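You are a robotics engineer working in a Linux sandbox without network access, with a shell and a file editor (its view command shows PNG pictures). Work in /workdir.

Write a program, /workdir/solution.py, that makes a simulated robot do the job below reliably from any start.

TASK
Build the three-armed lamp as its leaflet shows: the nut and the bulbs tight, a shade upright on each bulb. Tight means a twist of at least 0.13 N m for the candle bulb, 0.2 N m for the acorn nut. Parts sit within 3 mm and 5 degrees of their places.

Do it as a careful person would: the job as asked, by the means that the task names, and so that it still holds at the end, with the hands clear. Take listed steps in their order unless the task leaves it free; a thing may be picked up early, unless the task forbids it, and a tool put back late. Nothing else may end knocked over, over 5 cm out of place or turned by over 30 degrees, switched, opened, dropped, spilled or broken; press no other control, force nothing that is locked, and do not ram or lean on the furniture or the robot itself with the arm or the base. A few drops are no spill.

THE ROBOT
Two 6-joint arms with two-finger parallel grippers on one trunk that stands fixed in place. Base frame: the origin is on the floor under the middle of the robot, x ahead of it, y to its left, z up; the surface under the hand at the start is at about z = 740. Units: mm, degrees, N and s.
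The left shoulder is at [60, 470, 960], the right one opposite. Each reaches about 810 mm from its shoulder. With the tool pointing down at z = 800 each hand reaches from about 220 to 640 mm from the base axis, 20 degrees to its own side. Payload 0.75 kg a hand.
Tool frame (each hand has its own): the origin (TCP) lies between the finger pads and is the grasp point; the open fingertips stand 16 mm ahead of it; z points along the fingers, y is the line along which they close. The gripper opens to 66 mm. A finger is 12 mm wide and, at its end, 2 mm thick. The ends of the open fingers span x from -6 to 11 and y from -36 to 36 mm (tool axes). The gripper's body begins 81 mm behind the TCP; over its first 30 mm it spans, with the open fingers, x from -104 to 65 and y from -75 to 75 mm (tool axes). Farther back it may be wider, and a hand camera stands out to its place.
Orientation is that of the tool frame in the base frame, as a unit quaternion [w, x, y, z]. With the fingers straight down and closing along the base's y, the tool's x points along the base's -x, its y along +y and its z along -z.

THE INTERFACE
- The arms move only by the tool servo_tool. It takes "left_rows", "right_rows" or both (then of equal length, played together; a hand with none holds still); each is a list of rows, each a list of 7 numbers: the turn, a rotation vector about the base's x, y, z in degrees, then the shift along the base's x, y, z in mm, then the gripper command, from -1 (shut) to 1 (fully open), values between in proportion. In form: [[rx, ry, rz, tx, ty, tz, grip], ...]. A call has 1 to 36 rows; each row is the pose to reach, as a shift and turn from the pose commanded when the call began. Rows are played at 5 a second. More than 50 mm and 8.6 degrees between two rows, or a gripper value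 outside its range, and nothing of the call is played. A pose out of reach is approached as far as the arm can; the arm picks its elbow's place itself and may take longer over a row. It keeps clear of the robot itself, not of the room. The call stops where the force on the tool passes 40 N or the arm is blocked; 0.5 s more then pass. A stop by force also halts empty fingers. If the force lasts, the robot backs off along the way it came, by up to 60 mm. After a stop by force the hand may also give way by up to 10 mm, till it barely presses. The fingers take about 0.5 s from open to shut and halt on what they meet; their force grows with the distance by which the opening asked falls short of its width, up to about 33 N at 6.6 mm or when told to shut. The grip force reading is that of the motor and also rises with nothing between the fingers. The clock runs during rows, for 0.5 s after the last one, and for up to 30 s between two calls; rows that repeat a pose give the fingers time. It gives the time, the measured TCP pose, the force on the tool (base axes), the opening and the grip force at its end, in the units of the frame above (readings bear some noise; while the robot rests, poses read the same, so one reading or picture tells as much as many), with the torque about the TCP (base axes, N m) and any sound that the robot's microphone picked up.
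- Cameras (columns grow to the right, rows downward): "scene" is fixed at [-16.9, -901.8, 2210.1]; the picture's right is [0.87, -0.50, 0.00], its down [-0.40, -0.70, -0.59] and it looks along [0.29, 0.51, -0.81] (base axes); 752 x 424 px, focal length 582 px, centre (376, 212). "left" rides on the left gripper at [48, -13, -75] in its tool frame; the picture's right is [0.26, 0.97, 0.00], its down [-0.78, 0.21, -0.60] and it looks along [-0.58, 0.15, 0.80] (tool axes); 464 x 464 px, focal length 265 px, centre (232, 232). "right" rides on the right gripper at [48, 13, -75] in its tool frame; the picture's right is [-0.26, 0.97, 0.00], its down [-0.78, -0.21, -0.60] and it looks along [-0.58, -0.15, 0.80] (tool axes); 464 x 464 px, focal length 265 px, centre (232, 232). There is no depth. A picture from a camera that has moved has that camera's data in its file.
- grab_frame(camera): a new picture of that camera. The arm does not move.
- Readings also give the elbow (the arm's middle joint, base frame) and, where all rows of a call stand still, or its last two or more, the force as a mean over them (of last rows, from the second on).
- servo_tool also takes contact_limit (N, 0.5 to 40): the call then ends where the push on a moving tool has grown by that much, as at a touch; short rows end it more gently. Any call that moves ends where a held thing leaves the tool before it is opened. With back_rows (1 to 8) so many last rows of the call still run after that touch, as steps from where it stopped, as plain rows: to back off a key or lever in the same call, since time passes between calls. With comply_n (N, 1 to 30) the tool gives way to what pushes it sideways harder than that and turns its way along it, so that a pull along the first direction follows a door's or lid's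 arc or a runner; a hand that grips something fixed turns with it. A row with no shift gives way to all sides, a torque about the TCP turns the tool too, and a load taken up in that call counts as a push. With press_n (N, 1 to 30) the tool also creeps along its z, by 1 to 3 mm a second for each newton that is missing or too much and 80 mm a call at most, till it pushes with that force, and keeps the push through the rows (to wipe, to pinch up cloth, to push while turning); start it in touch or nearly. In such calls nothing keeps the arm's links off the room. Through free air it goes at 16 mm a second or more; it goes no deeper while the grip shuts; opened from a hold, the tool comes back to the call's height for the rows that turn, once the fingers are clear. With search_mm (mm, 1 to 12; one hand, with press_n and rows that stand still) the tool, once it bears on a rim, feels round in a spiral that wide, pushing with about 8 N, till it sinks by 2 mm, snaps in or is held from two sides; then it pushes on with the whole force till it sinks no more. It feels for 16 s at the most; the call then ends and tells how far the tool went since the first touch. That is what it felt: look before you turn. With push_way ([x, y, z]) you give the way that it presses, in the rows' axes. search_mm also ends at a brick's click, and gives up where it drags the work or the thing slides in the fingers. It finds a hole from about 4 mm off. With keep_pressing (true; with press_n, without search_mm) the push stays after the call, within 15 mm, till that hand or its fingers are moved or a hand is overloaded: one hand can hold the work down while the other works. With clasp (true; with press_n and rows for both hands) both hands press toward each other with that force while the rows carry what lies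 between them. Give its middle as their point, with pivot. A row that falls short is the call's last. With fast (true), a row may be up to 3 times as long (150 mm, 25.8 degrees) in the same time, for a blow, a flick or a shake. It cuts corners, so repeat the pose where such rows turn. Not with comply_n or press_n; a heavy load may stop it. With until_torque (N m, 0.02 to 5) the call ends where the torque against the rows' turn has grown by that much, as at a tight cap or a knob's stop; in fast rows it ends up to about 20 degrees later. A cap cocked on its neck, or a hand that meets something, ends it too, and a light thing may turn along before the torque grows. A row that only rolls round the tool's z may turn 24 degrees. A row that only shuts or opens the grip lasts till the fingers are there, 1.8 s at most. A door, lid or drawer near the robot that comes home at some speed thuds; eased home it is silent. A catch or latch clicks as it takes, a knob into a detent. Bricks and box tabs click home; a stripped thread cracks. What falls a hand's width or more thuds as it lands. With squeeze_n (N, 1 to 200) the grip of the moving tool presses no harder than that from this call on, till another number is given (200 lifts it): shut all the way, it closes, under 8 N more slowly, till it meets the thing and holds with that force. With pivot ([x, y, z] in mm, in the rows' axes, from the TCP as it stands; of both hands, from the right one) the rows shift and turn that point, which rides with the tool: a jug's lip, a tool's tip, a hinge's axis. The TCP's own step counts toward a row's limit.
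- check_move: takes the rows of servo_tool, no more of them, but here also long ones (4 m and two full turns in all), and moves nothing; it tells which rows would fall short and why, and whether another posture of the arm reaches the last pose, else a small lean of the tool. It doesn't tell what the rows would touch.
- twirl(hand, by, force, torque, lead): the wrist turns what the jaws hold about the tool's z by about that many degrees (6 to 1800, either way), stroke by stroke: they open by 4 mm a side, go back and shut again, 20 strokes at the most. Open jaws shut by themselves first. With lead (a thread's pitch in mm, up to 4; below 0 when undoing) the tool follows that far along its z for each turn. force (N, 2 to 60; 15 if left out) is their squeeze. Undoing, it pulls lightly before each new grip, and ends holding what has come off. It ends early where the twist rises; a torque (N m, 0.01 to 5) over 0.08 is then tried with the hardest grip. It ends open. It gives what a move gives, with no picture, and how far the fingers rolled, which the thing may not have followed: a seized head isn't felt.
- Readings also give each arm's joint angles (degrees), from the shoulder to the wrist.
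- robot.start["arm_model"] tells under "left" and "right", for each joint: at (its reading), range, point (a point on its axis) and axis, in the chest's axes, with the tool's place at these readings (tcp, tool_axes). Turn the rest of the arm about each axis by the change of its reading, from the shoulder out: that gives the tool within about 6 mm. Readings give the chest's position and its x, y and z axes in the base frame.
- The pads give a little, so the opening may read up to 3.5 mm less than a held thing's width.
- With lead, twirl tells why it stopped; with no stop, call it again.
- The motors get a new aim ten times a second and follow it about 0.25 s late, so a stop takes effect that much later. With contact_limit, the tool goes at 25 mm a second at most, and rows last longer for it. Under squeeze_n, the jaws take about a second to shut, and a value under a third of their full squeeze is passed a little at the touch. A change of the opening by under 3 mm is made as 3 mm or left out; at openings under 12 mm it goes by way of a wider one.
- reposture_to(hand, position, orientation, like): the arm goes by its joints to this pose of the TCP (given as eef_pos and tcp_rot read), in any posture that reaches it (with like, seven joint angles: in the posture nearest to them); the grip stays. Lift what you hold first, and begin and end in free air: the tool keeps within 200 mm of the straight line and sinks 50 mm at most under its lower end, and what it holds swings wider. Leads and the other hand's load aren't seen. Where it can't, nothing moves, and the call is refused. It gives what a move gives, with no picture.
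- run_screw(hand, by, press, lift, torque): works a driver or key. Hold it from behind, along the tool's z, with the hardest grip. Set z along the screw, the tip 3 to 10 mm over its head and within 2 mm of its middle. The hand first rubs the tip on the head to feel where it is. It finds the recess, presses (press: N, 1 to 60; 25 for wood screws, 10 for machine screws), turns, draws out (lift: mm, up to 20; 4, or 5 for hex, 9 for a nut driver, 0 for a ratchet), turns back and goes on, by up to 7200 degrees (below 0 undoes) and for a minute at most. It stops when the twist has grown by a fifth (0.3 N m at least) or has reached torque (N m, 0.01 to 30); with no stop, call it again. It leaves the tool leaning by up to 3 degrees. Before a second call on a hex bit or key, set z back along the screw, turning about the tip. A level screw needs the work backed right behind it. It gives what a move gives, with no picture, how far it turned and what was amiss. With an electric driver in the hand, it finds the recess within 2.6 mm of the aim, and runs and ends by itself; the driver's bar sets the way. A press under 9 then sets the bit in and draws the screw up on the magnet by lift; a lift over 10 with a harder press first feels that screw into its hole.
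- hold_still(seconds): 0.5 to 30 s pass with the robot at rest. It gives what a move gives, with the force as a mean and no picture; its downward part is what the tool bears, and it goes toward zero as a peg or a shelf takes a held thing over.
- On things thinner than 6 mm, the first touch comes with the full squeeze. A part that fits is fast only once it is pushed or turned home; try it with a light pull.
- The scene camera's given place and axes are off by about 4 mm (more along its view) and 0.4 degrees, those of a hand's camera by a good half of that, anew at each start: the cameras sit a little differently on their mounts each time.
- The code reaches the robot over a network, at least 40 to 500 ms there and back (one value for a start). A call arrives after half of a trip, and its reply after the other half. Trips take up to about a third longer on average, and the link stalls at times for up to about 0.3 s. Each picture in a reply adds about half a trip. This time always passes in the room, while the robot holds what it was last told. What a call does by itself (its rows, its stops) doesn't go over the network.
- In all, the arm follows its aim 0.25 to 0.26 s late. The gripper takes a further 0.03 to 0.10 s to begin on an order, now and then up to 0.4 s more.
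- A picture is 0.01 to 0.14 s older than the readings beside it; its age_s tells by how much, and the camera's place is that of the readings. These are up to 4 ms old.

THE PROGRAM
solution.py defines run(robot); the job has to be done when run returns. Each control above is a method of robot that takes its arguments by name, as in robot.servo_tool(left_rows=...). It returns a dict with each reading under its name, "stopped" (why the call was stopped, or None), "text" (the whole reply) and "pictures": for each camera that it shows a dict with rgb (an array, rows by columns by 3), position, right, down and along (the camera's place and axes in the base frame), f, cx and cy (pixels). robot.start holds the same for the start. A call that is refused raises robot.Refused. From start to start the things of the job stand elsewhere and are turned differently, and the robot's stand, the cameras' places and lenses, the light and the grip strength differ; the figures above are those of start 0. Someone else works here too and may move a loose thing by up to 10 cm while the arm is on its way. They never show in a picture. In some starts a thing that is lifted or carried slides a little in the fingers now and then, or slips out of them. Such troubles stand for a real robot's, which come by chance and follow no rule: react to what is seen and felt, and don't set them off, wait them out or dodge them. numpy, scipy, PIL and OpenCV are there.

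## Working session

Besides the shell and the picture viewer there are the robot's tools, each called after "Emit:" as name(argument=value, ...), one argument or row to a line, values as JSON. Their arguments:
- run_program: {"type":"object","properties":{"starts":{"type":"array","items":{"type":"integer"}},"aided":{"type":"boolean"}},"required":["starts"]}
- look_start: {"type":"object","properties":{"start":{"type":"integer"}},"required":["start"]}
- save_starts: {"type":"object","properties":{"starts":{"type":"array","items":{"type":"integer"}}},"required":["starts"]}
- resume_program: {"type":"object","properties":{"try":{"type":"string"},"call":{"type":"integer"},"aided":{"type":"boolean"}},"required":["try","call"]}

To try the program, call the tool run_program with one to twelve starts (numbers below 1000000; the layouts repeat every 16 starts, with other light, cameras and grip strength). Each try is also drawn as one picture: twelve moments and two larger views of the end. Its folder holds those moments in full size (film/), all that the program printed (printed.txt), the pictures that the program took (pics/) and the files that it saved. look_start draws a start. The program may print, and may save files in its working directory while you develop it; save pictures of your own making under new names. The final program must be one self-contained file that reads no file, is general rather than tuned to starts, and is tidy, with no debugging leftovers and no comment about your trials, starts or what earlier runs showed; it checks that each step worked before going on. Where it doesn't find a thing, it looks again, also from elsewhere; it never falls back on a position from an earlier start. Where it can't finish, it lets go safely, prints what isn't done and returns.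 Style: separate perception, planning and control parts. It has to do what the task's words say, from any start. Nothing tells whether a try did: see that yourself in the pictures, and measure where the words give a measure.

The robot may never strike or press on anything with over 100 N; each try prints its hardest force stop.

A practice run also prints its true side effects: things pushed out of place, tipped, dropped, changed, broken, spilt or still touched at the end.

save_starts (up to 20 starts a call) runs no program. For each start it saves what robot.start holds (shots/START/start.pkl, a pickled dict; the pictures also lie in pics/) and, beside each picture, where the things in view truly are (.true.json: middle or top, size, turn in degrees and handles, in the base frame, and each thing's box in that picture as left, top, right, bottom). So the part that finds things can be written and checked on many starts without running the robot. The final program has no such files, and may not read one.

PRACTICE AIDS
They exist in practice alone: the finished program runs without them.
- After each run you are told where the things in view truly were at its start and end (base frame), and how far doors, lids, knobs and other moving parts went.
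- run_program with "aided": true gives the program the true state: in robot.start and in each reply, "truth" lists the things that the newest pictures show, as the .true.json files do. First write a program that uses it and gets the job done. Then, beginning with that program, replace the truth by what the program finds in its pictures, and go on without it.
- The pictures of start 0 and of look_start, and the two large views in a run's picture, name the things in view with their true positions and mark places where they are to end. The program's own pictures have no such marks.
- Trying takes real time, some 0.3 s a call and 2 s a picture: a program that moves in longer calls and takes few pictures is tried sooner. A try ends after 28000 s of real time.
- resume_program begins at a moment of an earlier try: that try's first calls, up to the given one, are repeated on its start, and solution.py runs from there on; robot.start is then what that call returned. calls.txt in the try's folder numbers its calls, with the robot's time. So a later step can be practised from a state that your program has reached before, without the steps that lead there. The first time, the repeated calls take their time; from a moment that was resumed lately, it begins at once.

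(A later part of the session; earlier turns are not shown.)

```bash
cd /workdir; cat src/j_site.py src/k_leaflet.py src/m_control.py src/p_cell.py
```

```text
# ======================================================================================
# Planning: where the lamp is built, and how the heavy column slides there
# ======================================================================================

HOLDERS = SOCKETS @ HOLDER
SHOULDERS = np.array([Kinematics(hand).shoulder[:2] for hand in HANDS])
BASE_RADIUS = 69.5
FARTHEST_THREAD = 578.0


def thread_reach(sites):
    """How far the farthest thread lies from its nearer shoulder: threads are turned from straight above."""
    threads = apply(sites, np.vstack([pos(HOLDERS), Z]))[..., None, :2]
    return norm(threads - SHOULDERS).min(-1).max(-1)


def segment_distance(points, a, b):
    """For each segment on the table's plane, its distance from the nearest of the points."""
    points, a, b = points[:, :2], a[..., None, :2], b[..., None, :2]
    along = np.clip(dot(points - a, b - a) / np.maximum(dot(b - a, b - a), 1e-9), 0, 1)
    return norm(points - a - along[..., None] * (b - a)).min(-1)


def way_gap(thing, start, sites):
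    """The gap between a thing and the column's base as that slides from the start to each site."""
    return segment_distance(apply(thing.T, thing.shape.points[:80]), pos(start), pos(sites)) - BASE_RADIUS


def arms_gap(thing, sites):
    """The gap, seen from above, between a thing and the lamp's arms at each site."""
    holders = apply(sites, pos(HOLDERS))
    return segment_distance(apply(thing.T, thing.shape.points[:40]), pos(sites)[..., None, :], holders).min(-1) - 23


def choose_site(column, fixed, loose, table):
    """The column's best pose to build on: in reach of both hands, with few parts in the way."""
    spots = np.stack(np.meshgrid(np.arange(290, 470, 10), np.arange(-200, 201, 10), column.T[2, 3]), -1).reshape(-1, 3)
    turns = np.arange(-60, 61, 7.5)
    sites = pose(spots[:, None], about(Z, turns) @ rot(column.T)).reshape(-1, 4, 4)
    turned, ways = np.abs(np.tile(turns, len(spots))), norm(pos(sites) - pos(column.T))
    sites, turned, ways = np.concatenate([sites, column.T[None]]), np.append(turned, 0), np.append(ways, 0)
    moves = ways > 0
    reach, edge = thread_reach(sites) + 6 * moves, -table.distance(pos(sites)) - BASE_RADIUS
    usable = (reach < FARTHEST_THREAD) & (turned <= 0.3 * ways) & (edge > -12 + 12 * moves) & (sites[:, 0, 3] > 310)
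    sites, turned, ways, moves, reach, edge = (a[usable] for a in (sites, turned, ways, moves, reach, edge))
    costs = 3.0 * moves + ways / 150 + turned / 40 + (np.maximum(reach - 530, 0) / 28) ** 2 + ramp(edge, 20, 0)
    farther = ramp(norm(pos(sites)[:, None, :2] - SHOULDERS).max(1), 560, 670)
    costs += farther * (2 + 1.5 * sum(thing.shape is ARM and axis_z(thing.T)[2] < 0.8 for thing in loose))
    for shade in (thing for thing in loose if thing.shape is SHADE):
        shoulder = SHOULDERS[norm(SHOULDERS - shade.middle[:2]).argmin()]
        costs += ramp(norm(apply(sites, pos(HOLDERS))[..., :2] - shoulder), 690, 710).sum(1)
    costs += 0.6 * ramp(table.distance(apply(sites, pos(HOLDERS))).max(1), -40, 20)
    for thing in fixed:
        needed = np.minimum(12, way_gap(thing, column.T, column.T) - 1)
        gaps = way_gap(thing, column.T, sites)
        costs += np.where(gaps < needed, np.inf, 1.5 * ramp(gaps, 30, 12) * moves)
        costs += 6 * ramp(arms_gap(thing, sites), 40, 0) * (thing.shape not in STANDING)
    for thing in loose:
        blocks = np.maximum(ramp(way_gap(thing, column.T, sites), 24, 18) * moves, ramp(arms_gap(thing, sites), 40, 5))
        costs += blocks * (2.0 if thing.shape in (ARM, SHADE) else 1.3)
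    return sites[costs.argmin()] if np.isfinite(costs).any() else None


def plan_haul(arms, column, things, site):
    """The arm and grasp with which the column gets farthest towards the site, and its poses on the way."""
    step = difference(site, column.T)
    poses = nudged(column.T, np.linspace(0, 1, int(norm(step[3:]) / 6) + 3)[:, None] * step)
    grasps, best = grasps_of(COLUMN), (-np.inf, None)
    for arm in arms:
        space = Space(arm.kinematics, things, OPEN)
        scores = reach_scores(space, column.T @ grasps.poses, grasps.widths, 0) + grasps.merits
        outward = unit(pos(column.T)[:2] - arm.kinematics.shoulder[:2])
        scores += 5 * abs(dot(outward, unit(step[3:5])))
        for k in np.nonzero(np.isfinite(scores))[0]:
            tools = poses @ grasps.poses[k]
            joints, retreats = (arm.kinematics.solve(tools @ pose(-Z * back)) for back in (0, STAND_OFF))
            fine = (np.minimum(arm.kinematics.room(joints), arm.kinematics.room(retreats)) > 2) & (np.abs(joints - retreats).max(1) < 40)
            fine[1:] &= np.abs(np.diff(joints, axis=0)).max(1) < 8
            fine &= space.clearance(joints, 14, opening_for(grasps.widths[k])) > 10
            count = int(np.cumprod(fine).sum())
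            score = scores[k] + 14 * count / len(poses)
            if count >= min(len(poses), 6) and score > best[0]:
                best = score, (arm, grasps.one(0, k), poses[:count])
    return best[1]


def in_the_way(thing, start, site):
    """Whether a loose part would be hit by the sliding column, or be left under the lamp's arms."""
    slides = norm(pos(site) - pos(start)) > 0
    return slides and way_gap(thing, start, site) < 16 or arms_gap(thing, site) < 18


def out_of_reach(arms, part, fixed, site):
    """Whether a far part would be hard to pick up, once the lamp has grown at its site."""
    if norm(part.middle[:2] - SHOULDERS).min() < 600:
        return False
    lamp = [Thing(COLUMN, site)] + [Thing(ARM, T) for T in site @ SOCKETS]
    if part.shape in (BULB, SHADE):
        lamp += [Thing(BULB, T) for T in site @ HOLDERS @ pose(Z * 35)]
    return all(picking_scores(arm.kinematics, part, grasps_of(part.shape), fixed + lamp, []).max() < -3 for arm in arms)


def resting_height(thing):
    return thing.middle[2] - apply(thing.T, thing.shape.points)[:, 2].min()


def spare_places(thing, things, table, start, site, shoulders, count):
    """Poses for a part, lying as it does now, on free table handy to one of the shoulders; best first.

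    They keep clear of the column's way from its start to its site.
    """
    spots = np.stack(np.meshgrid(np.arange(240, 680, 20), np.arange(-700, 701, 20), TABLE_Z + 12), -1).reshape(-1, 3)
    size = norm(apply(thing.T, thing.shape.points)[:, :2] - thing.middle[:2]).max()
    way = spread(pos(start), pos(site), 10)
    gaps = [-table.distance(spots) - 25, segment_distance(way, spots, spots) - BASE_RADIUS - 12, norm((spots - pos(site))[:, :2]) - 160]
    gaps += [segment_distance(apply(other.T, other.shape.points), spots, spots) for other in things]
    gaps = np.minimum.reduce(gaps) - size
    reach = norm(spots[:, None, :2] - shoulders).min(1)
    costs = norm(spots - thing.middle) / 250 - np.minimum(gaps, 55) / 10 + 6 * ramp(reach, 480, 720) + 3 * ramp(reach, 380, 260)
    spots, chosen = spots[gaps > 10][np.argsort(costs[gaps > 10])], []
    while len(spots) and len(chosen) < count:
        chosen.append(spots[0] + Z * (resting_height(thing) - 12))
        spots = spots[norm(spots - spots[0]) > 70]
    middles = pose(np.reshape(chosen, (-1, 1, 3)), about(Z, [0, 45, -45, 90, -90, 135, -135, 180]) @ rot(thing.T))
    return (middles @ pose(-thing.shape.middle)).reshape(-1, 4, 4)


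# ======================================================================================
# Planning: the leaflet's steps
# ======================================================================================

class Thread:
    """A part that is screwed down by `length`, gripped from above at `height`, until it bears `twist` (N m)."""

    def __init__(self, length, pitch, height, width, twist):
        self.length, self.pitch, self.height, self.width, self.twist = length, pitch, height, width, twist


class Step:
    """Parts of one shape go to seats posed in their anchors: `depth` down from first touch, pressed with `force`."""

    def __init__(self, shape, anchor, seats, depth, force, thread=None):
        self.shape, self.anchor, self.seats = shape, anchor, np.reshape(seats, (-1, 4, 4))
        self.depth, self.force, self.thread = depth, force, thread

    def free_seats(self, column):
        """Pairs of anchor and seat that still want a part."""
        return [(anchor, seat) for anchor in column.family if anchor.shape is self.anchor for seat in self.seats
                if not any(rider.shape is self.shape and norm(pos(rider.T) - pos(anchor.T @ seat)) < 20 for rider in anchor.riders)]


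STEPS = [Step(ARM, COLUMN, SOCKETS, 20.4, 10),
         Step(COVER, COLUMN, pose(Z * 108.4), 23.6, 8),
         Step(NUT, COLUMN, pose(Z * 133), 0.0, 4, Thread(8.0, 1.25, 17.5, 24.5, 0.2)),
         Step(SLEEVE, ARM, HOLDER, 48.0, 6),
         Step(BULB, ARM, HOLDER @ pose(Z * 42), 6.0, 4, Thread(7.5, 2.6, 49.0, 35.3, 0.13)),
         Step(SHADE, BULB, pose(Z * 13.5), 75.5, 0)]


def misfit(shape, T, seat):
    """How far a part is from its seat: turned, sideways and higher."""
    step = difference(T, seat)
    turned = angle_between(axis_z(T), axis_z(seat)) if shape.round else norm(step[:3])
    return np.array([turned, norm(step[3:5]), step[5]])


# ======================================================================================
# Control: one arm
# ======================================================================================

class Mishap(Exception):
    """A step did not go as planned; the job looks again and retries."""


class Arm:
    """Moves one arm. A joint follows its command only once its friction is taken up; `slack` tracks that."""

    FRICTION = np.array([0.28, 0.58, 0.42, 0.12, 0.08, 0.2])
    STIFFNESS = np.array([1.2, 4.6, 3.9, 1.05, 2.0, 0.5])  # N m per degree

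    def __init__(self, robot, hand):
        self.robot, self.hand = robot, hand
        self.kinematics = Kinematics(hand)
        self.camera = Camera(hand, self.kinematics)
        self.joints = self.opening = self.reply = None
        self.load = self.source = None  # what the hand holds, posed in the tool, and as it lay before
        self.grip, self.slack = 1.0, np.zeros(6)
        self.read(robot.start)
        self.aim, self.pinned = self.joints, False

    def read(self, reply):
        w, x, y, z = reply[self.hand + "_tcp_rot"]
        told = pose(reply[self.hand + "_eef_pos"], Rotation.from_quat([x, y, z, w]).as_matrix())
        coarse = np.delete(reply[self.hand + "_joint angles"], 2)
        J = self.kinematics.jacobian(coarse, true=False)
        self.joints = coarse + np.linalg.solve(J.T @ J + np.eye(6), J.T @ difference(told, self.kinematics.tool(coarse, False)))
        self.opening, self.reply = reply[self.hand + "_grip_width"], reply

    @property
    def tool(self):
        return self.kinematics.tool(self.joints)

    @property
    def carried(self):
        return Thing(self.load.shape, self.tool @ self.load.T)

    @property
    def command(self):
        return self.joints + self.slack

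    @property
    def body(self):
        return arm_body(self.kinematics, self.joints, self.opening) + ([self.carried] if self.load else [])

    def rows(self, commands, origin):
        """Rows that step the joints' aim as these commands step from the origin."""
        aims = self.aim + np.vstack([origin, commands]) - origin
        told, self.aim = self.kinematics.tool(aims, true=False), aims[-1]
        return [[*map(float, step), self.grip] for step in difference(told[1:], told[0])]

    def account(self, commands, reply):
        """Take in a reply: the new readings, and how much of the joints' friction is taken up."""
        before, self.slack = self.joints, np.zeros(6)
        self.read(reply)
        if reply["stopped"] or "out of reach" in reply["text"]:
            self.aim, self.pinned = self.joints, False
            return reply["stopped"] or "out of reach"
        if len(commands) > 3:
            for command in commands:
                before = np.clip(before, command - self.FRICTION, command + self.FRICTION)
            self.slack = commands[-1] - before
        else:
            moved, lag = self.joints - before, np.clip(commands[-1] - self.joints, -self.FRICTION, self.FRICTION)
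            self.slack = np.where(np.abs(moved) > 0.13, np.sign(moved) * self.FRICTION, lag)
        return None

    def play(self, commands, **options):
        """Send joint commands as rows; returns why the arm stopped early, if it did."""
        line = np.vstack([self.command, *commands])
        for k in range(0, len(commands), 36):
            piece = line[k + 1:k + 37]
            stopped = self.account(piece, self.robot.servo_tool(**{self.hand + "_rows": self.rows(piece, line[k])}, **options))
            if stopped:
                return stopped
        return None

    def paced(self, dense, pace):
        """Commands along a line of joint angles, one for each row: easing in and out, and leading by the friction."""
        told = self.kinematics.tool(dense, true=False)
        steps = difference(told[1:], told[:-1])
        cost = np.maximum.reduce([norm(steps[:, :3]) / 7.0, norm(steps[:, 3:]) / 36, np.abs(np.diff(dense, axis=0)).max(1) / 10])
        along = np.concatenate([[0], np.cumsum(cost / pace + 1e-9)])
        weights = np.concatenate([[0.5], np.ones(int(along[-1])), [0.6, 0.25]])
        marks = np.concatenate([[0], np.cumsum(weights)]) / weights.sum() * along[-1]
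        joints = np.stack([np.interp(marks, along, joint) for joint in dense.T], 1)
        lead, commands = self.slack, []
        for before, after in zip(joints, joints[1:]):
            lead = np.clip(lead + 7 * (after - before), -self.FRICTION, self.FRICTION)
            commands.append(after + lead)
        return commands

    def follow(self, waypoints, pace=1.0):
        """Go through free air along joint waypoints."""
        self.pin()
        commands = [command for a, b in zip([self.joints, *waypoints], waypoints)
                    for command in self.paced(np.linspace(a, b, 40), pace)]
        stopped = self.play(commands + commands[-1:])
        if stopped and (stopped != "out of reach" or travel(self.joints, waypoints[-1]) > 60):
            raise Mishap(f"the {self.hand} arm was stopped on its way: {stopped}")
        self.rest(waypoints[-1])

    def rest(self, goal):
        """Wait while the arm is still catching up with its goal."""
        for _ in range(4):
            before = self.joints
            if travel(before, goal) < 12:
                return
            self.play([self.command])
            if travel(before, self.joints) < 1.5:
                return

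    def slide(self, goal, pace=0.4, **options):
        """Take the tool straight to a pose; returns why it stopped early, if it did."""
        start = self.tool
        dense = self.kinematics.solve(nudged(start, np.linspace(0, 1, 20)[:, None] * difference(goal, start)))
        if not np.abs(np.diff(dense, axis=0)).max() < 20:
            raise Mishap(f"the {self.hand} arm cannot go straight there")
        commands = self.paced(dense, pace)
        return self.play(commands + commands[-1:], **options)

    def glide(self, goal, pace=0.4):
        """Slide where nothing should be in the way."""
        stopped = self.slide(goal, pace)
        if stopped and stopped != "out of reach":
            raise Mishap(f"the {self.hand} arm was stopped: {stopped}")

    def settle(self, goal, point=np.zeros(3), tolerance=(1.0, 1.0, 1.0), tries=7):
        """Creep up to a pose until a point of the tool is within tolerance: in turn, sideways and in height."""
        target, centre = self.kinematics.solve(goal), pose(point)
        if np.isnan(target).any():
            raise Mishap(f"the {self.hand} arm cannot reach that far")
        for k in range(tries + 1):
            error = difference(goal @ centre, self.tool @ centre)
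            miss = np.max(np.array([norm(error[:3]), norm(error[3:5]), abs(error[5])]) / tolerance)
            if miss < 1 + 0.08 * k or k == tries:
                return miss
            step = target - self.joints
            lead = np.where(np.abs(step) < 0.08, self.slack, np.sign(step) * self.FRICTION)
            self.play([self.joints + 0.9 * step + self.slack + 0.8 * (lead - self.slack)])

    def haul(self, tools, force):
        """Pull what the fingers hold along tool poses, leading the soft joints by what that force bends them."""
        path = self.kinematics.solve(tools)
        leads = [np.degrees(self.kinematics.jacobian(joints)[3:].T @ force) / 1000 / self.STIFFNESS for joints in path]
        commands = [*np.linspace(self.command, path[0] + leads[0], 6)[1:], *(path + leads), *[path[-1] + leads[-1]] * 3]
        if self.play(commands):
            return
        self.slack = commands[-1] - self.joints
        self.play(np.linspace(self.command, self.joints, 5)[1:])

    def open_to(self, opening):
        self.grip = float(np.clip(opening / 33 - 1, -1, 1))
        if abs(opening - self.opening) > 2:
            self.play([self.command] * 2)

    def shut(self, force):
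        self.grip = -1.0
        self.play([self.command] * 6, squeeze_n=force)

    def press(self, force, rows=5, **options):
        """Creep down until the tool pushes with that force."""
        self.play([self.command] * rows, press_n=force, push_way=[0, 0, -1], **options)
        self.aim, self.pinned, self.slack = self.joints, False, np.zeros(6)

    def pin(self):
        """In free air, tell the robot its aim outright after a stop or a press has changed it."""
        if self.pinned:
            return
        told = self.kinematics.tool(self.command, true=False)
        x, y, z, w = Rotation.from_matrix(rot(told)).as_quat().tolist()
        self.read(self.robot.reposture_to(hand=self.hand, position=pos(told).tolist(), orientation=[w, x, y, z],
                                          like=np.insert(self.joints, 2, 0).tolist()))
        self.aim, self.pinned = self.command, True

    @property
    def rolled(self):
        """The wrist's roll, counted the way that threads tighten."""
        return self.joints[5] * self.kinematics.signs[5]

    @property
    def twist(self):
        """The torque that resists a tightening roll, with the wrist's friction in it."""
        return -dot(np.array(self.reply[self.hand + "_torque"]), axis_z(self.tool))

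    def roll(self, by, step=22.0, **options):
        """Turn the wrist's last joint alone; returns why it stopped early, if it did."""
        slack, end = self.slack, self.command + np.eye(6)[5] * by * self.kinematics.signs[5]
        stopped = self.play([*np.linspace(self.command, end, int(np.ceil(abs(by) / step)) + 1)[1:], end], **options)
        if not stopped:
            self.slack = np.append(slack[:5], self.slack[5])
        return stopped

    def picture(self):
        data = self.robot.grab_frame(camera=self.hand)["pictures"][self.hand]
        return Picture(self.camera, data, self.joints, self.opening)


# ======================================================================================
# Control: two arms among the things on the table
# ======================================================================================

PARKED = np.array([20, -25, 125, 0, 70, 0.0])
UNSEEN = Thing(Shape("unseen", [box(DARK, (150, 900), (-750, 750), (TABLE_Z, TABLE_Z + 120))], gap=400.0), pose())


class Cell:
    """The two arms, and what is known of the things on the table."""

    def __init__(self, robot):
        self.arms = [Arm(robot, hand) for hand in HANDS]
        self.calibration = Calibration({arm.hand: arm.camera for arm in self.arms})
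        self.backdrop, self.things = None, []
        self.wary = True  # something may be on the table that is not among the things
        self.spots = []  # places where something may have changed
        self.tried = []  # tool poses at which a grip was tried

    @property
    def table(self):
        return self.backdrop.table if self.backdrop else None

    def other(self, arm):
        return self.arms[arm is self.arms[0]]

    def besides(self, *things):
        return [thing for thing in self.things if thing not in things]

    def space(self, arm, extra=()):
        things = self.things + self.other(arm).body + [UNSEEN] * self.wary + list(extra)
        return Space(arm.kinematics, things, arm.opening, arm.load, self.table)

    def go(self, arm, goal, *further):
        """Move an arm to joint angles round everything; the other arm makes room for these and the further ones."""
        other, goals = self.other(arm), np.array([goal, *further])
        if np.isnan(goal).any():
            raise Mishap(f"the {arm.hand} arm cannot reach that far")
        against, alone = (Space(arm.kinematics, things, arm.opening, arm.load).clearance(goals) for things in (other.body, []))
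        if (against < alone).any() and not other.load:
            self.park(other)
        path = self.space(arm).path(arm.joints, goal)
        if path is None and not other.load:
            self.park(other)
            path = self.space(arm).path(arm.joints, goal)
        if path is None:
            raise Mishap(f"no way was found for the {arm.hand} arm")
        arm.follow(path, 0.6 if arm.load else 1.0)

    def park(self, arm):
        goal = np.append(PARKED[:5], np.clip(arm.joints[5], -90, 90))
        path = self.space(arm).path(arm.joints, goal) if travel(arm.joints, goal) > 40 else None
        if path:
            arm.follow(path)

    def view(self, arm, points, eyes=(), ahead=(), subject=None, distance=150.0, lowest=12.0):
        """Take an empty hand to where its camera sees the points, from another side than these eyes did.

        It keeps clear of the other arm, also at its joint angles `ahead`. Returns whether there is such a place.
        """
        other = self.other(arm)
        arm.open_to(OPEN)
        space = self.space(arm, [thing for joints in ahead for thing in arm_body(other.kinematics, joints, OPEN)])
        screens = self.besides(subject) + arm_body(other.kinematics, other.joints, other.opening)
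        for goal in viewpoints(arm.camera, space, arm.joints, np.reshape(points, (-1, 3)), screens, eyes, distance, lowest)[:3]:
            path = self.space(arm).path(arm.joints, goal)
            if path:
                arm.follow(path)
                return True
        return False

    def snap(self, arm):
        picture = arm.picture()
        if self.calibration.grain:
            self.calibration.register(picture)
        return picture

    def screens(self, *things):
        """What may hide these things: the other things and the hands."""
        return self.besides(*things) + [thing for arm in self.arms for thing in arm.body]

    def refit(self, thing, pictures, slack, reaches=(6, 4, 2, 2)):
        """Bring a thing's pose up to date from fresh pictures; returns whether they show it there."""
        fit = fit_pose(thing, pictures, self.screens(thing), slack, reaches)
        seen = rated(thing.shape, fit, pictures, self.screens(thing))
        note("refit", thing.shape.name, difference(fit.T, thing.T), fit.shares, fit.counts, "q", seen.quality, pictures=pictures, things=[seen])
        if seen.quality > 0.3:
            thing.move_to(fit.T)
        return seen.quality > 0.3

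    def lose(self, thing):
        """Forget where a loose part is, and look for it before going on."""
        self.spots.append(thing.middle)
        self.things, self.wary = self.besides(thing), True
        return Mishap(f"the {thing.shape.name} is not where it should be")
```

```bash
cd /workdir; cat src/q_looking.py src/r_handling.py src/s_mounting.py
```

```text
# ======================================================================================
# Skills: looking over the table
# ======================================================================================

SURVEY = np.array([[35, 15, 83, 35, 81, 14], [42, 5, 99, 14, 68, 74], [38, 33, 63, -23, 49, 156],
                   [5, 42, 47, 31, 77, 157], [-19, 32, 58, 27, 81, 147], [-29, 32, 76, 67, 86, 45],
                   [40, -18, 120, -19, 90, -47], [8, -26, 138, -21, 69, -84]], float)


def survey(cell):
    """Pictures of the whole table from both hands; the first ones also calibrate the arms."""
    pictures = []
    for joints, arm in itertools.product(SURVEY, cell.arms):
        arm.open_to(OPEN)
        if Space(arm.kinematics, cell.things, OPEN).clearance(joints[None])[0] > 20:
            cell.go(arm, joints)
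            pictures.append(cell.snap(arm))
    if cell.backdrop is None:
        cell.calibration.solve(pictures)
        cell.backdrop = Backdrop(pictures)
        cell.things = [cell.backdrop.leaflet]
        note("calibration", cell.calibration.values.round(1))
    return pictures


def look_at(cell, spot, count):
    """Pictures of a spot from several sides, by the nearer hand."""
    arm = min(cell.arms, key=lambda arm: norm(arm.kinematics.shoulder - spot))
    if norm(pos(cell.other(arm).tool) - spot) < 330:
        cell.park(cell.other(arm))
    pictures = []
    for _ in range(count):
        if cell.view(arm, spot, [pos(picture.T) for picture in pictures], distance=230, lowest=35):
            pictures.append(cell.snap(arm))
    note("look at", spot, len(pictures))
    return pictures


def recheck(cell, pictures):
    """Update the things that the pictures show, and forget the loose parts that have gone."""
    mounted = [rider for thing in cell.things for rider in thing.family[1:]]
    for thing in cell.besides(*mounted):
        others, views = cell.besides(thing), best_views(thing, pictures)
        if thing.shape is LEAFLET or sum(len(Sighting(thing, view, others).points) > 25 for view in views) < 2:
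            continue
        seen = verify(thing, pictures, others)
        note("recheck", thing.shape.name, thing.middle, seen.middle - thing.middle, "q", seen.quality)
        if seen.quality < 0.45 and thing.shape is COLUMN:
            others = cell.besides(*thing.family)
            seen = (find(COLUMN, 1, Votes(pictures, cell.backdrop, others), pictures, others) + [seen])[0]
        if seen.quality > 0.45:
            turns = pose(R=about(Z, np.arange(0, 360, STANDING.get(thing.shape, 360))))
            thing.move_to(min(seen.T @ turns, key=lambda T: norm(difference(T, thing.T)[:3])))
        elif thing.shape not in STANDING:
            cell.lose(thing)


def search(cell, pictures):
    """Find the missing things in the pictures, looking closer at what is doubtful; returns whether all are there."""
    settled, visited = cell.things, []
    for _ in range(4):
        cell.things = take_stock(pictures, cell.backdrop, settled)
        note("stock", [(t.shape.name, t.middle.round().tolist(), round(float(t.quality), 2)) for t in cell.things if t not in settled])
        short = [k for k, group in enumerate(STOCK) if lacking(group, cell.things)]
        spots = [thing.middle for thing in cell.things if not is_sure(thing)]
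        if short:
            spots = cell.spots + Votes(pictures, cell.backdrop, cell.things).leftovers(len(visited) + 2) + spots
        count = len(visited)
        for spot in spots:
            if len(visited) < count + 3 and all(norm(spot - other) > 60 for other in visited):
                visited.append(spot)
                pictures = pictures + look_at(cell, spot, 3)
        if len(visited) == count:
            break
        later = [shape for group in STOCK[min(short, default=9) + 1:] for shape in group]
        settled = [thing for thing in cell.things if thing in settled or is_sure(thing) and thing.shape not in later]
    for thing in cell.things:
        thing.quality = 1.0
    return not any(lacking(group, cell.things) for group in STOCK)


def look_again(cell):
    """Bring the things up to date: first round the spots where something happened, then everywhere."""
    cell.wary = True
    spots, cell.spots = cell.spots, []
    pictures = []
    for k, spot in enumerate(spots):
        if all(norm(spot - other) > 60 for other in spots[:k]):
            pictures += look_at(cell, spot, 4)
    recheck(cell, pictures)
    if not pictures or not search(cell, pictures):
        pictures = survey(cell)
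        recheck(cell, pictures)
        search(cell, pictures)
    cell.wary, cell.spots = False, []


# ======================================================================================
# Skills: taking, passing on and putting down
# ======================================================================================

SQUEEZE = {COLUMN: 200, ARM: 200, COVER: 25, NUT: 25, SLEEVE: 14, BULB: 14, SHADE: 10}
PIVOTS = [nudged(pose(), np.array(step, float)) for step in
          ([0, 14, 0, 0, 0, 0], [0, -14, 0, 0, 0, 0], [10, 0, 0, 0, 0, 0], [-10, 0, 0, 0, 0, 0], [0, 30, 0, 0, 0, 0],
           [0, -30, 0, 0, 0, 0], [0, 0, 0, 0, 0, 7], [0, 0, 0, 7, 0, 0], [0, 0, 0, -7, 0, 0])]


def withdraw(arm, opening):
    arm.open_to(opening)
    arm.load = None
    arm.glide(arm.tool @ pose(-Z * STAND_OFF))


def shut_on(arm, tool, width, force, give=5.5):
    """From the stand-off, bring the fingers round something that wide, or up to `give` less, and shut them."""
    arm.open_to(opening_for(width))
    entry = tool @ pose(-Z * 24)
    arm.glide(entry)
    arm.settle(entry, tolerance=(2.0, 2.0, 3.0), tries=3)
    arm.glide(tool @ pose(-Z * 2), 0.25)
    miss = arm.settle(tool, tolerance=(1.5, 1.4, 1.2))
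    note("   around", miss, difference(arm.tool, tool))
    if miss < 3:
        arm.shut(force)
    note("   shut", difference(arm.tool, tool), "width", width, arm.opening)
    if not max(width - give, 2.5) < arm.opening < width + 3.5:
        withdraw(arm, opening_for(width))
        raise Mishap(f"the {arm.hand} hand did not get its grip")


def take(arm, thing, T, grasp):
    """Shut the hand on a thing that is at T by the arm's own readings."""
    shut_on(arm, T @ grasp.T, grasp.width, SQUEEZE[thing.shape], grasp.give)
    in_hand = inverse(arm.tool) @ T
    arm.load, arm.source = Thing(thing.shape, shifted(in_hand, -Y * (in_hand @ grasp.T)[1, 3])), thing


def grip(cell, arm, thing, grasp):
    """Take hold of a thing where it stands, after a close look at it."""
    arm.open_to(OPEN)
    cell.go(arm, *arm.kinematics.solve(np.array([stand_off(thing.T @ grasp.T), thing.T @ grasp.T])))
    cell.spots = [thing.middle]
    picture = cell.snap(arm)
    if not cell.refit(thing, [picture], (2, 2, 3, 2, 2, 0.7)):
        raise Mishap(f"the {thing.shape.name} is not where it was")
    cell.tried.append(thing.T @ grasp.T)
    take(arm, thing, arm.tool @ inverse(picture.tool) @ thing.T, grasp)
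    cell.things.remove(thing)


def pick_up(cell, arm, part, grasp):
    grip(cell, arm, part, grasp)
    arm.glide(shifted(arm.tool, Z * lift_for(part, cell.things)), 0.3)


def let_go(cell, arm):
    """Open the hand and draw it back; returns what it held, among the things again."""
    thing = arm.source
    thing.move_to(arm.carried.T)
    cell.things.append(thing)
    cell.spots = [thing.middle]
    withdraw(arm, opening_for(arm.opening))
    return thing


def measure_load(cell, arm):
    """Fit the pose of an arm's load in its hand to a picture from each hand; returns the pictures."""
    pictures = [cell.snap(arm), cell.snap(cell.other(arm))]
    carriers, shape = [pictures[0].tool] * 2, arm.load.shape
    screens = cell.things + hand_body(arm.tool, arm.opening)
    fit = fit_pose(arm.load, pictures, screens, (6, 4), carriers=carriers)
    if fit.share < 0.6:
        starts = [fit.T] + [pivot @ arm.load.T for pivot in PIVOTS]
        fit = best_fit(shape, starts, pictures, screens, (8, 5), carriers)
    note("   load", shape.name, difference(fit.T, arm.load.T), fit.shares, fit.counts, pictures=pictures, things=[Thing(shape, carriers[0] @ fit.T)])
    if fit.share < 0.3:
        raise Mishap(f"the {shape.name} does not sit in the hand as it should")
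    arm.load.T = fit.T
    return pictures


def hand_over(cell, giver, wanted):
    """Pass the giver's load to the other hand, in one of the wanted grasps; returns that grasp."""
    taker, shape = cell.other(giver), giver.load.shape
    joints, grasp = next(hand_overs(giver, taker, cell.things, cell.table, wanted), (None, None))
    if grasp is None:
        raise Mishap(f"no way was found to pass the {shape.name} to the {taker.hand} hand")
    note("hand over", shape.name, "to", taker.hand, pos(giver.kinematics.tool(joints)), grasp.width, grasp.mounts)
    cell.go(giver, joints)
    points = apply(giver.carried.T, shape.points[:6])
    cell.view(taker, points, [pos(giver.camera.place(giver.joints))], distance=170, lowest=-30)
    measure_load(cell, giver)
    cell.go(taker, taker.kinematics.solve(giver.carried.T @ grasp.T @ pose(-Z * STAND_OFF)))
    own, seen = measure_load(cell, giver)
    take(taker, giver.source, taker.tool @ inverse(seen.tool) @ own.tool @ giver.load.T, grasp)
    withdraw(giver, opening_for(giver.opening))
    cell.park(giver)
    return grasp


def fetch(cell, arm, part, grasp, goals, merits, rise):
    """Pick a part up, and pass it on till a hand holds it as one of the goals needs; returns that arm and goal."""
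    pick_up(cell, arm, part, grasp)
    for _ in range(4):
        goal = plan_place(arm, goals, cell.things, rise, merits) if grasp.mounts else None
        if goal is not None:
            return arm, goal
        placings = [(placing_scores(hand.kinematics, part.shape, goals, cell.things, rise) + merits[:, None]).max(0)
                    for hand in (cell.other(arm), arm)]
        grasp, arm = hand_over(cell, arm, taking_scores(part.shape, *placings)), cell.other(arm)
    raise Mishap(f"no way was found to put the {part.shape.name} in its place")


def put_down(cell, arm, goal):
    """Set the load gently on the table, and see where it has come to rest."""
    cell.go(arm, *arm.kinematics.solve(shifted(goal, np.outer([LIFT, 0], Z)) @ inverse(arm.load.T)))
    arm.glide(shifted(goal, Z * 7) @ inverse(arm.load.T), 0.3)
    arm.settle(shifted(goal, Z * 3) @ inverse(arm.load.T), tolerance=(2.0, 4.0, 1.5))
    arm.press(2, 3)
    thing = let_go(cell, arm)
    arm.open_to(OPEN)
    if not cell.refit(thing, [cell.snap(arm)], (3, 3, 6, 5, 5, 1), (9, 6, 4, 2, 2)):
        raise cell.lose(thing)


def haul(cell, column, site):
    """Slide the heavy column towards its site, and see where it has got to."""
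    plan = plan_haul(cell.arms, column, cell.besides(column), site)
    if plan is None:
        raise Mishap("no grasp was found to slide the column")
    arm, grasp, poses = plan
    note("haul", arm.hand, grasp.width, pos(poses[0]), pos(poses[-1]), "site", pos(site), difference(site, column.T))
    cell.park(cell.other(arm))
    grip(cell, arm, column, grasp)
    arm.haul(poses @ inverse(poses[0]) @ arm.tool, unit(pos(poses[-1]) - pos(poses[0])) * 11 + Z * 6)
    let_go(cell, arm)
    column.move_to(pose([*pos(column.T)[:2], site[2, 3]], about(Z, azimuth(column.T[:3, 0]))))
    arm.open_to(OPEN)
    pictures = [cell.snap(arm)]
    for viewer in (cell.other(arm), arm):
        if cell.view(viewer, column.middle, [pos(picture.T) for picture in pictures], subject=column, distance=190):
            pictures.append(cell.snap(viewer))
    seen = verify(column, pictures, cell.besides(column))
    note("hauled", difference(seen.T, column.T), "to site", difference(site, seen.T), seen.quality, pictures=pictures, things=[seen])
    if seen.quality < 0.45:
        raise Mishap("the column is not where it was slid to")
    column.move_to(seen.T)


# ======================================================================================
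# Skills: seating a part, and screwing it tight
# ======================================================================================

ANCHOR_SLACK = (0.7, 0.7, 2, 2, 2, 1)
FULL_TWIST = 0.28  # N m: well over what the nut and the bulbs need


def line_up(cell, arm, step, anchor, seat):
    """Hold the load just over its seat, judged from pictures of both; returns the seat by the arm's readings."""
    viewer, hover = cell.other(arm), Z * (step.depth + 5)
    seated = anchor.T @ seat @ inverse(arm.load.T)
    ahead = arm.kinematics.solve(np.array([shifted(seated, hover + Z * 17), shifted(seated, hover / 2), seated, stand_off(seated)]))
    cell.go(arm, *ahead)
    cell.spots = [pos(anchor.T @ seat)]
    points = pos(anchor.T @ seat) + np.outer(step.depth + np.array([-12, 1, 10, 22, 35]), Z)
    eyes, watching = [pos(arm.camera.place(arm.joints))], False
    for _ in range(6):
        if not watching:
            if not cell.view(viewer, points, eyes, ahead, anchor):
                cell.park(viewer)
            eyes.append(pos(viewer.camera.place(viewer.joints)))
        pictures = measure_load(cell, arm)
        watching = cell.refit(anchor, pictures, ANCHOR_SLACK)
        if not watching and len(eyes) > 2:
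            raise Mishap(f"the {anchor.shape.name} is not where it was")
        if watching:
            target = arm.tool @ inverse(pictures[0].tool) @ anchor.T @ seat
            error = misfit(step.shape, arm.carried.T, shifted(target, hover))
            note("   lined", error)
            if (np.abs(error) < (1.8, 1.3, 4)).all():
                return target
            goal = shifted(target, hover) @ inverse(arm.load.T)
            arm.glide(shifted(goal, Z * 2), 0.25)
            arm.settle(goal, pos(arm.load.T), (1.0, 0.8, 2.0))
    raise Mishap(f"the {step.shape.name} could not be lined up")


def lower(cell, arm, step, anchor, seat, target):
    """Take the lined-up load down and press it home; returns whether the pictures show it seated."""
    def tool_at(height):
        return shifted(target, Z * height) @ inverse(arm.load.T)

    if step.force:
        arm.settle(tool_at(step.depth + 4), pos(arm.load.T), (1.0, 0.6, 2.0), 3)
        arm.slide(tool_at(max(step.depth - 3, 0)), 0.12)
        arm.press(step.force, int(step.depth / 2.5) + 5)
        note("   pressed", misfit(step.shape, arm.carried.T, target))
        if misfit(step.shape, arm.carried.T, target)[2] > 3:
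            arm.press(step.force, int(step.depth / 2.5) + 5, search_mm=3)
            note("   searched", misfit(step.shape, arm.carried.T, target))
    else:
        arm.slide(tool_at(step.depth / 2), 0.2)
        arm.slide(tool_at(4), 0.12)
        arm.settle(tool_at(1), tolerance=(2.0, 1.5, 2.0), tries=4)
    pictures = measure_load(cell, arm)
    error = misfit(step.shape, pictures[0].tool @ arm.load.T, anchor.T @ seat)
    note("   lowered", error)
    return bool((np.abs(error) < ((6, 3, 3) if step.force else (9, 7, 7))).all())


def inspect(cell, part, seat, pictures):
    """Whether the pictures show a part at its seat."""
    found = cell.refit(part, pictures, (3, 3))
    note("   inspect", misfit(part.shape, part.T, seat))
    return found and bool((np.abs(misfit(part.shape, part.T, seat)) < (5, 3.5, 3)).all())


def mount(cell, arm, step, anchor, seat):
    """Put an arm's load at its seat in the anchor, and let it go there."""
    for _ in range(3):
        target = line_up(cell, arm, step, anchor, seat)
        if lower(cell, arm, step, anchor, seat, target):
            break
        arm.glide(shifted(arm.tool, Z * (step.depth + 15 - misfit(step.shape, arm.carried.T, target)[2])), 0.25)
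    else:
        raise Mishap(f"the {step.shape.name} does not go into its place")
    part = let_go(cell, arm)
    arm.open_to(OPEN)
    pictures = [cell.snap(hand) for hand in cell.arms]
    cell.refit(anchor, pictures, ANCHOR_SLACK, (4, 2, 2))
    part.move_to(pose(pos(anchor.T @ seat), turn_onto(axis_z(part.T), axis_z(anchor.T)) @ rot(part.T)))
    if not inspect(cell, part, anchor.T @ seat, pictures):
        raise Mishap(f"the {step.shape.name} did not stay in its place")
    anchor.riders.append(part)


def wind_back(arm):
    """Roll the open hand back for a new stroke; returns the twist that the wrist's friction alone shows."""
    arm.pin()
    arm.roll(WOUND_BACK - 6 - arm.rolled)
    arm.roll(6, 3)
    return arm.twist


def stroke(arm, thread, idle):
    """Roll on till the wrist's end or till the thread is tight; returns the highest twist that it bore."""
    peak, end = 0.0, -WOUND_BACK
    while arm.rolled < end - 10:
        if not arm.roll(min(end - arm.rolled, 160), 8, until_torque=0.08) and arm.twist - idle < 0.12:
            continue
        twists = []
        while len(twists) < 25 and arm.rolled < end + 8:
            if arm.roll(2, 1):
                raise Mishap(f"the {arm.hand} hand was stopped as it turned")
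            twists.append(arm.twist - idle)
            peak = max(peak, twists[-1])
            slipping = len(twists) > 8 and max(twists[-8:]) < max(twists[:-8]) + 0.01
            if peak > FULL_TWIST or slipping and peak > 0.1 or len(twists) > 5 and peak < 0.08:
                break
        note("   twists", np.array(twists), "idle", idle, "rolled", arm.rolled)
        if peak > 0.1:
            break
    return peak


def tighten(cell, part, thread, seat):
    """Screw a part down to its seat from above, stroke by stroke, till it bears the full twist."""
    plan = plan_thread_grip(cell.arms, pos(part.T) + Z * thread.height, cell.things)
    if plan is None:
        raise Mishap(f"the {part.shape.name} cannot be reached from above")
    arm, tool, wait = plan
    viewer = cell.other(arm)
    ahead = arm.kinematics.solve(tool @ pose(R=about(Z, np.arange(0, 330, 40))))
    arm.open_to(OPEN)
    cell.go(arm, wait, *ahead)
    cell.spots = [part.middle]
    if not cell.view(viewer, part.middle + np.outer([-8, 0, 8], Z), [pos(arm.camera.place(arm.joints))], ahead, part, 170):
        cell.park(viewer)
    pictures = [cell.snap(arm), cell.snap(viewer)]
    if not cell.refit(part, pictures, (2, 3)):
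        raise Mishap(f"the {part.shape.name} is not on its thread")
    left = max(part.T[2, 3] - seat[2, 3], 0)
    foot = arm.tool @ inverse(pictures[0].tool) @ pose([*pos(part.T)[:2], seat[2, 3]], rot(tool))
    note("tighten", part.shape.name, arm.hand, "left", left, misfit(part.shape, part.T, seat))
    shut_on(arm, shifted(foot, Z * (thread.height + left)), thread.width, 200)
    firm = 0
    for _ in range(int(thread.length / thread.pitch * 1.2) + 6):
        arm.open_to(opening_for(thread.width))
        idle = wind_back(arm)
        arm.settle(shifted(foot, Z * (thread.height + left)), tolerance=(1.5, 1.3, 1.5), tries=4)
        arm.shut(200)
        if arm.opening < thread.width - 7:
            raise Mishap(f"the {part.shape.name} is not on its thread")
        twist = stroke(arm, thread, idle)
        left = max(left - thread.pitch * (arm.rolled - WOUND_BACK) / 360, 0)
        firm += twist > 1.2 * thread.twist
        note("   stroke", twist, "idle", idle, "left", left, "w", arm.opening)
        if twist > FULL_TWIST or firm == 2:
            break
    withdraw(arm, OPEN)
    part.move_to(pose(pos(seat), turn_onto(axis_z(part.T), axis_z(seat)) @ rot(part.T)))
    if not inspect(cell, part, seat, [cell.snap(arm), cell.snap(viewer)]) or not firm:
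        raise Mishap(f"the {part.shape.name} did not come tight on its seat")
```

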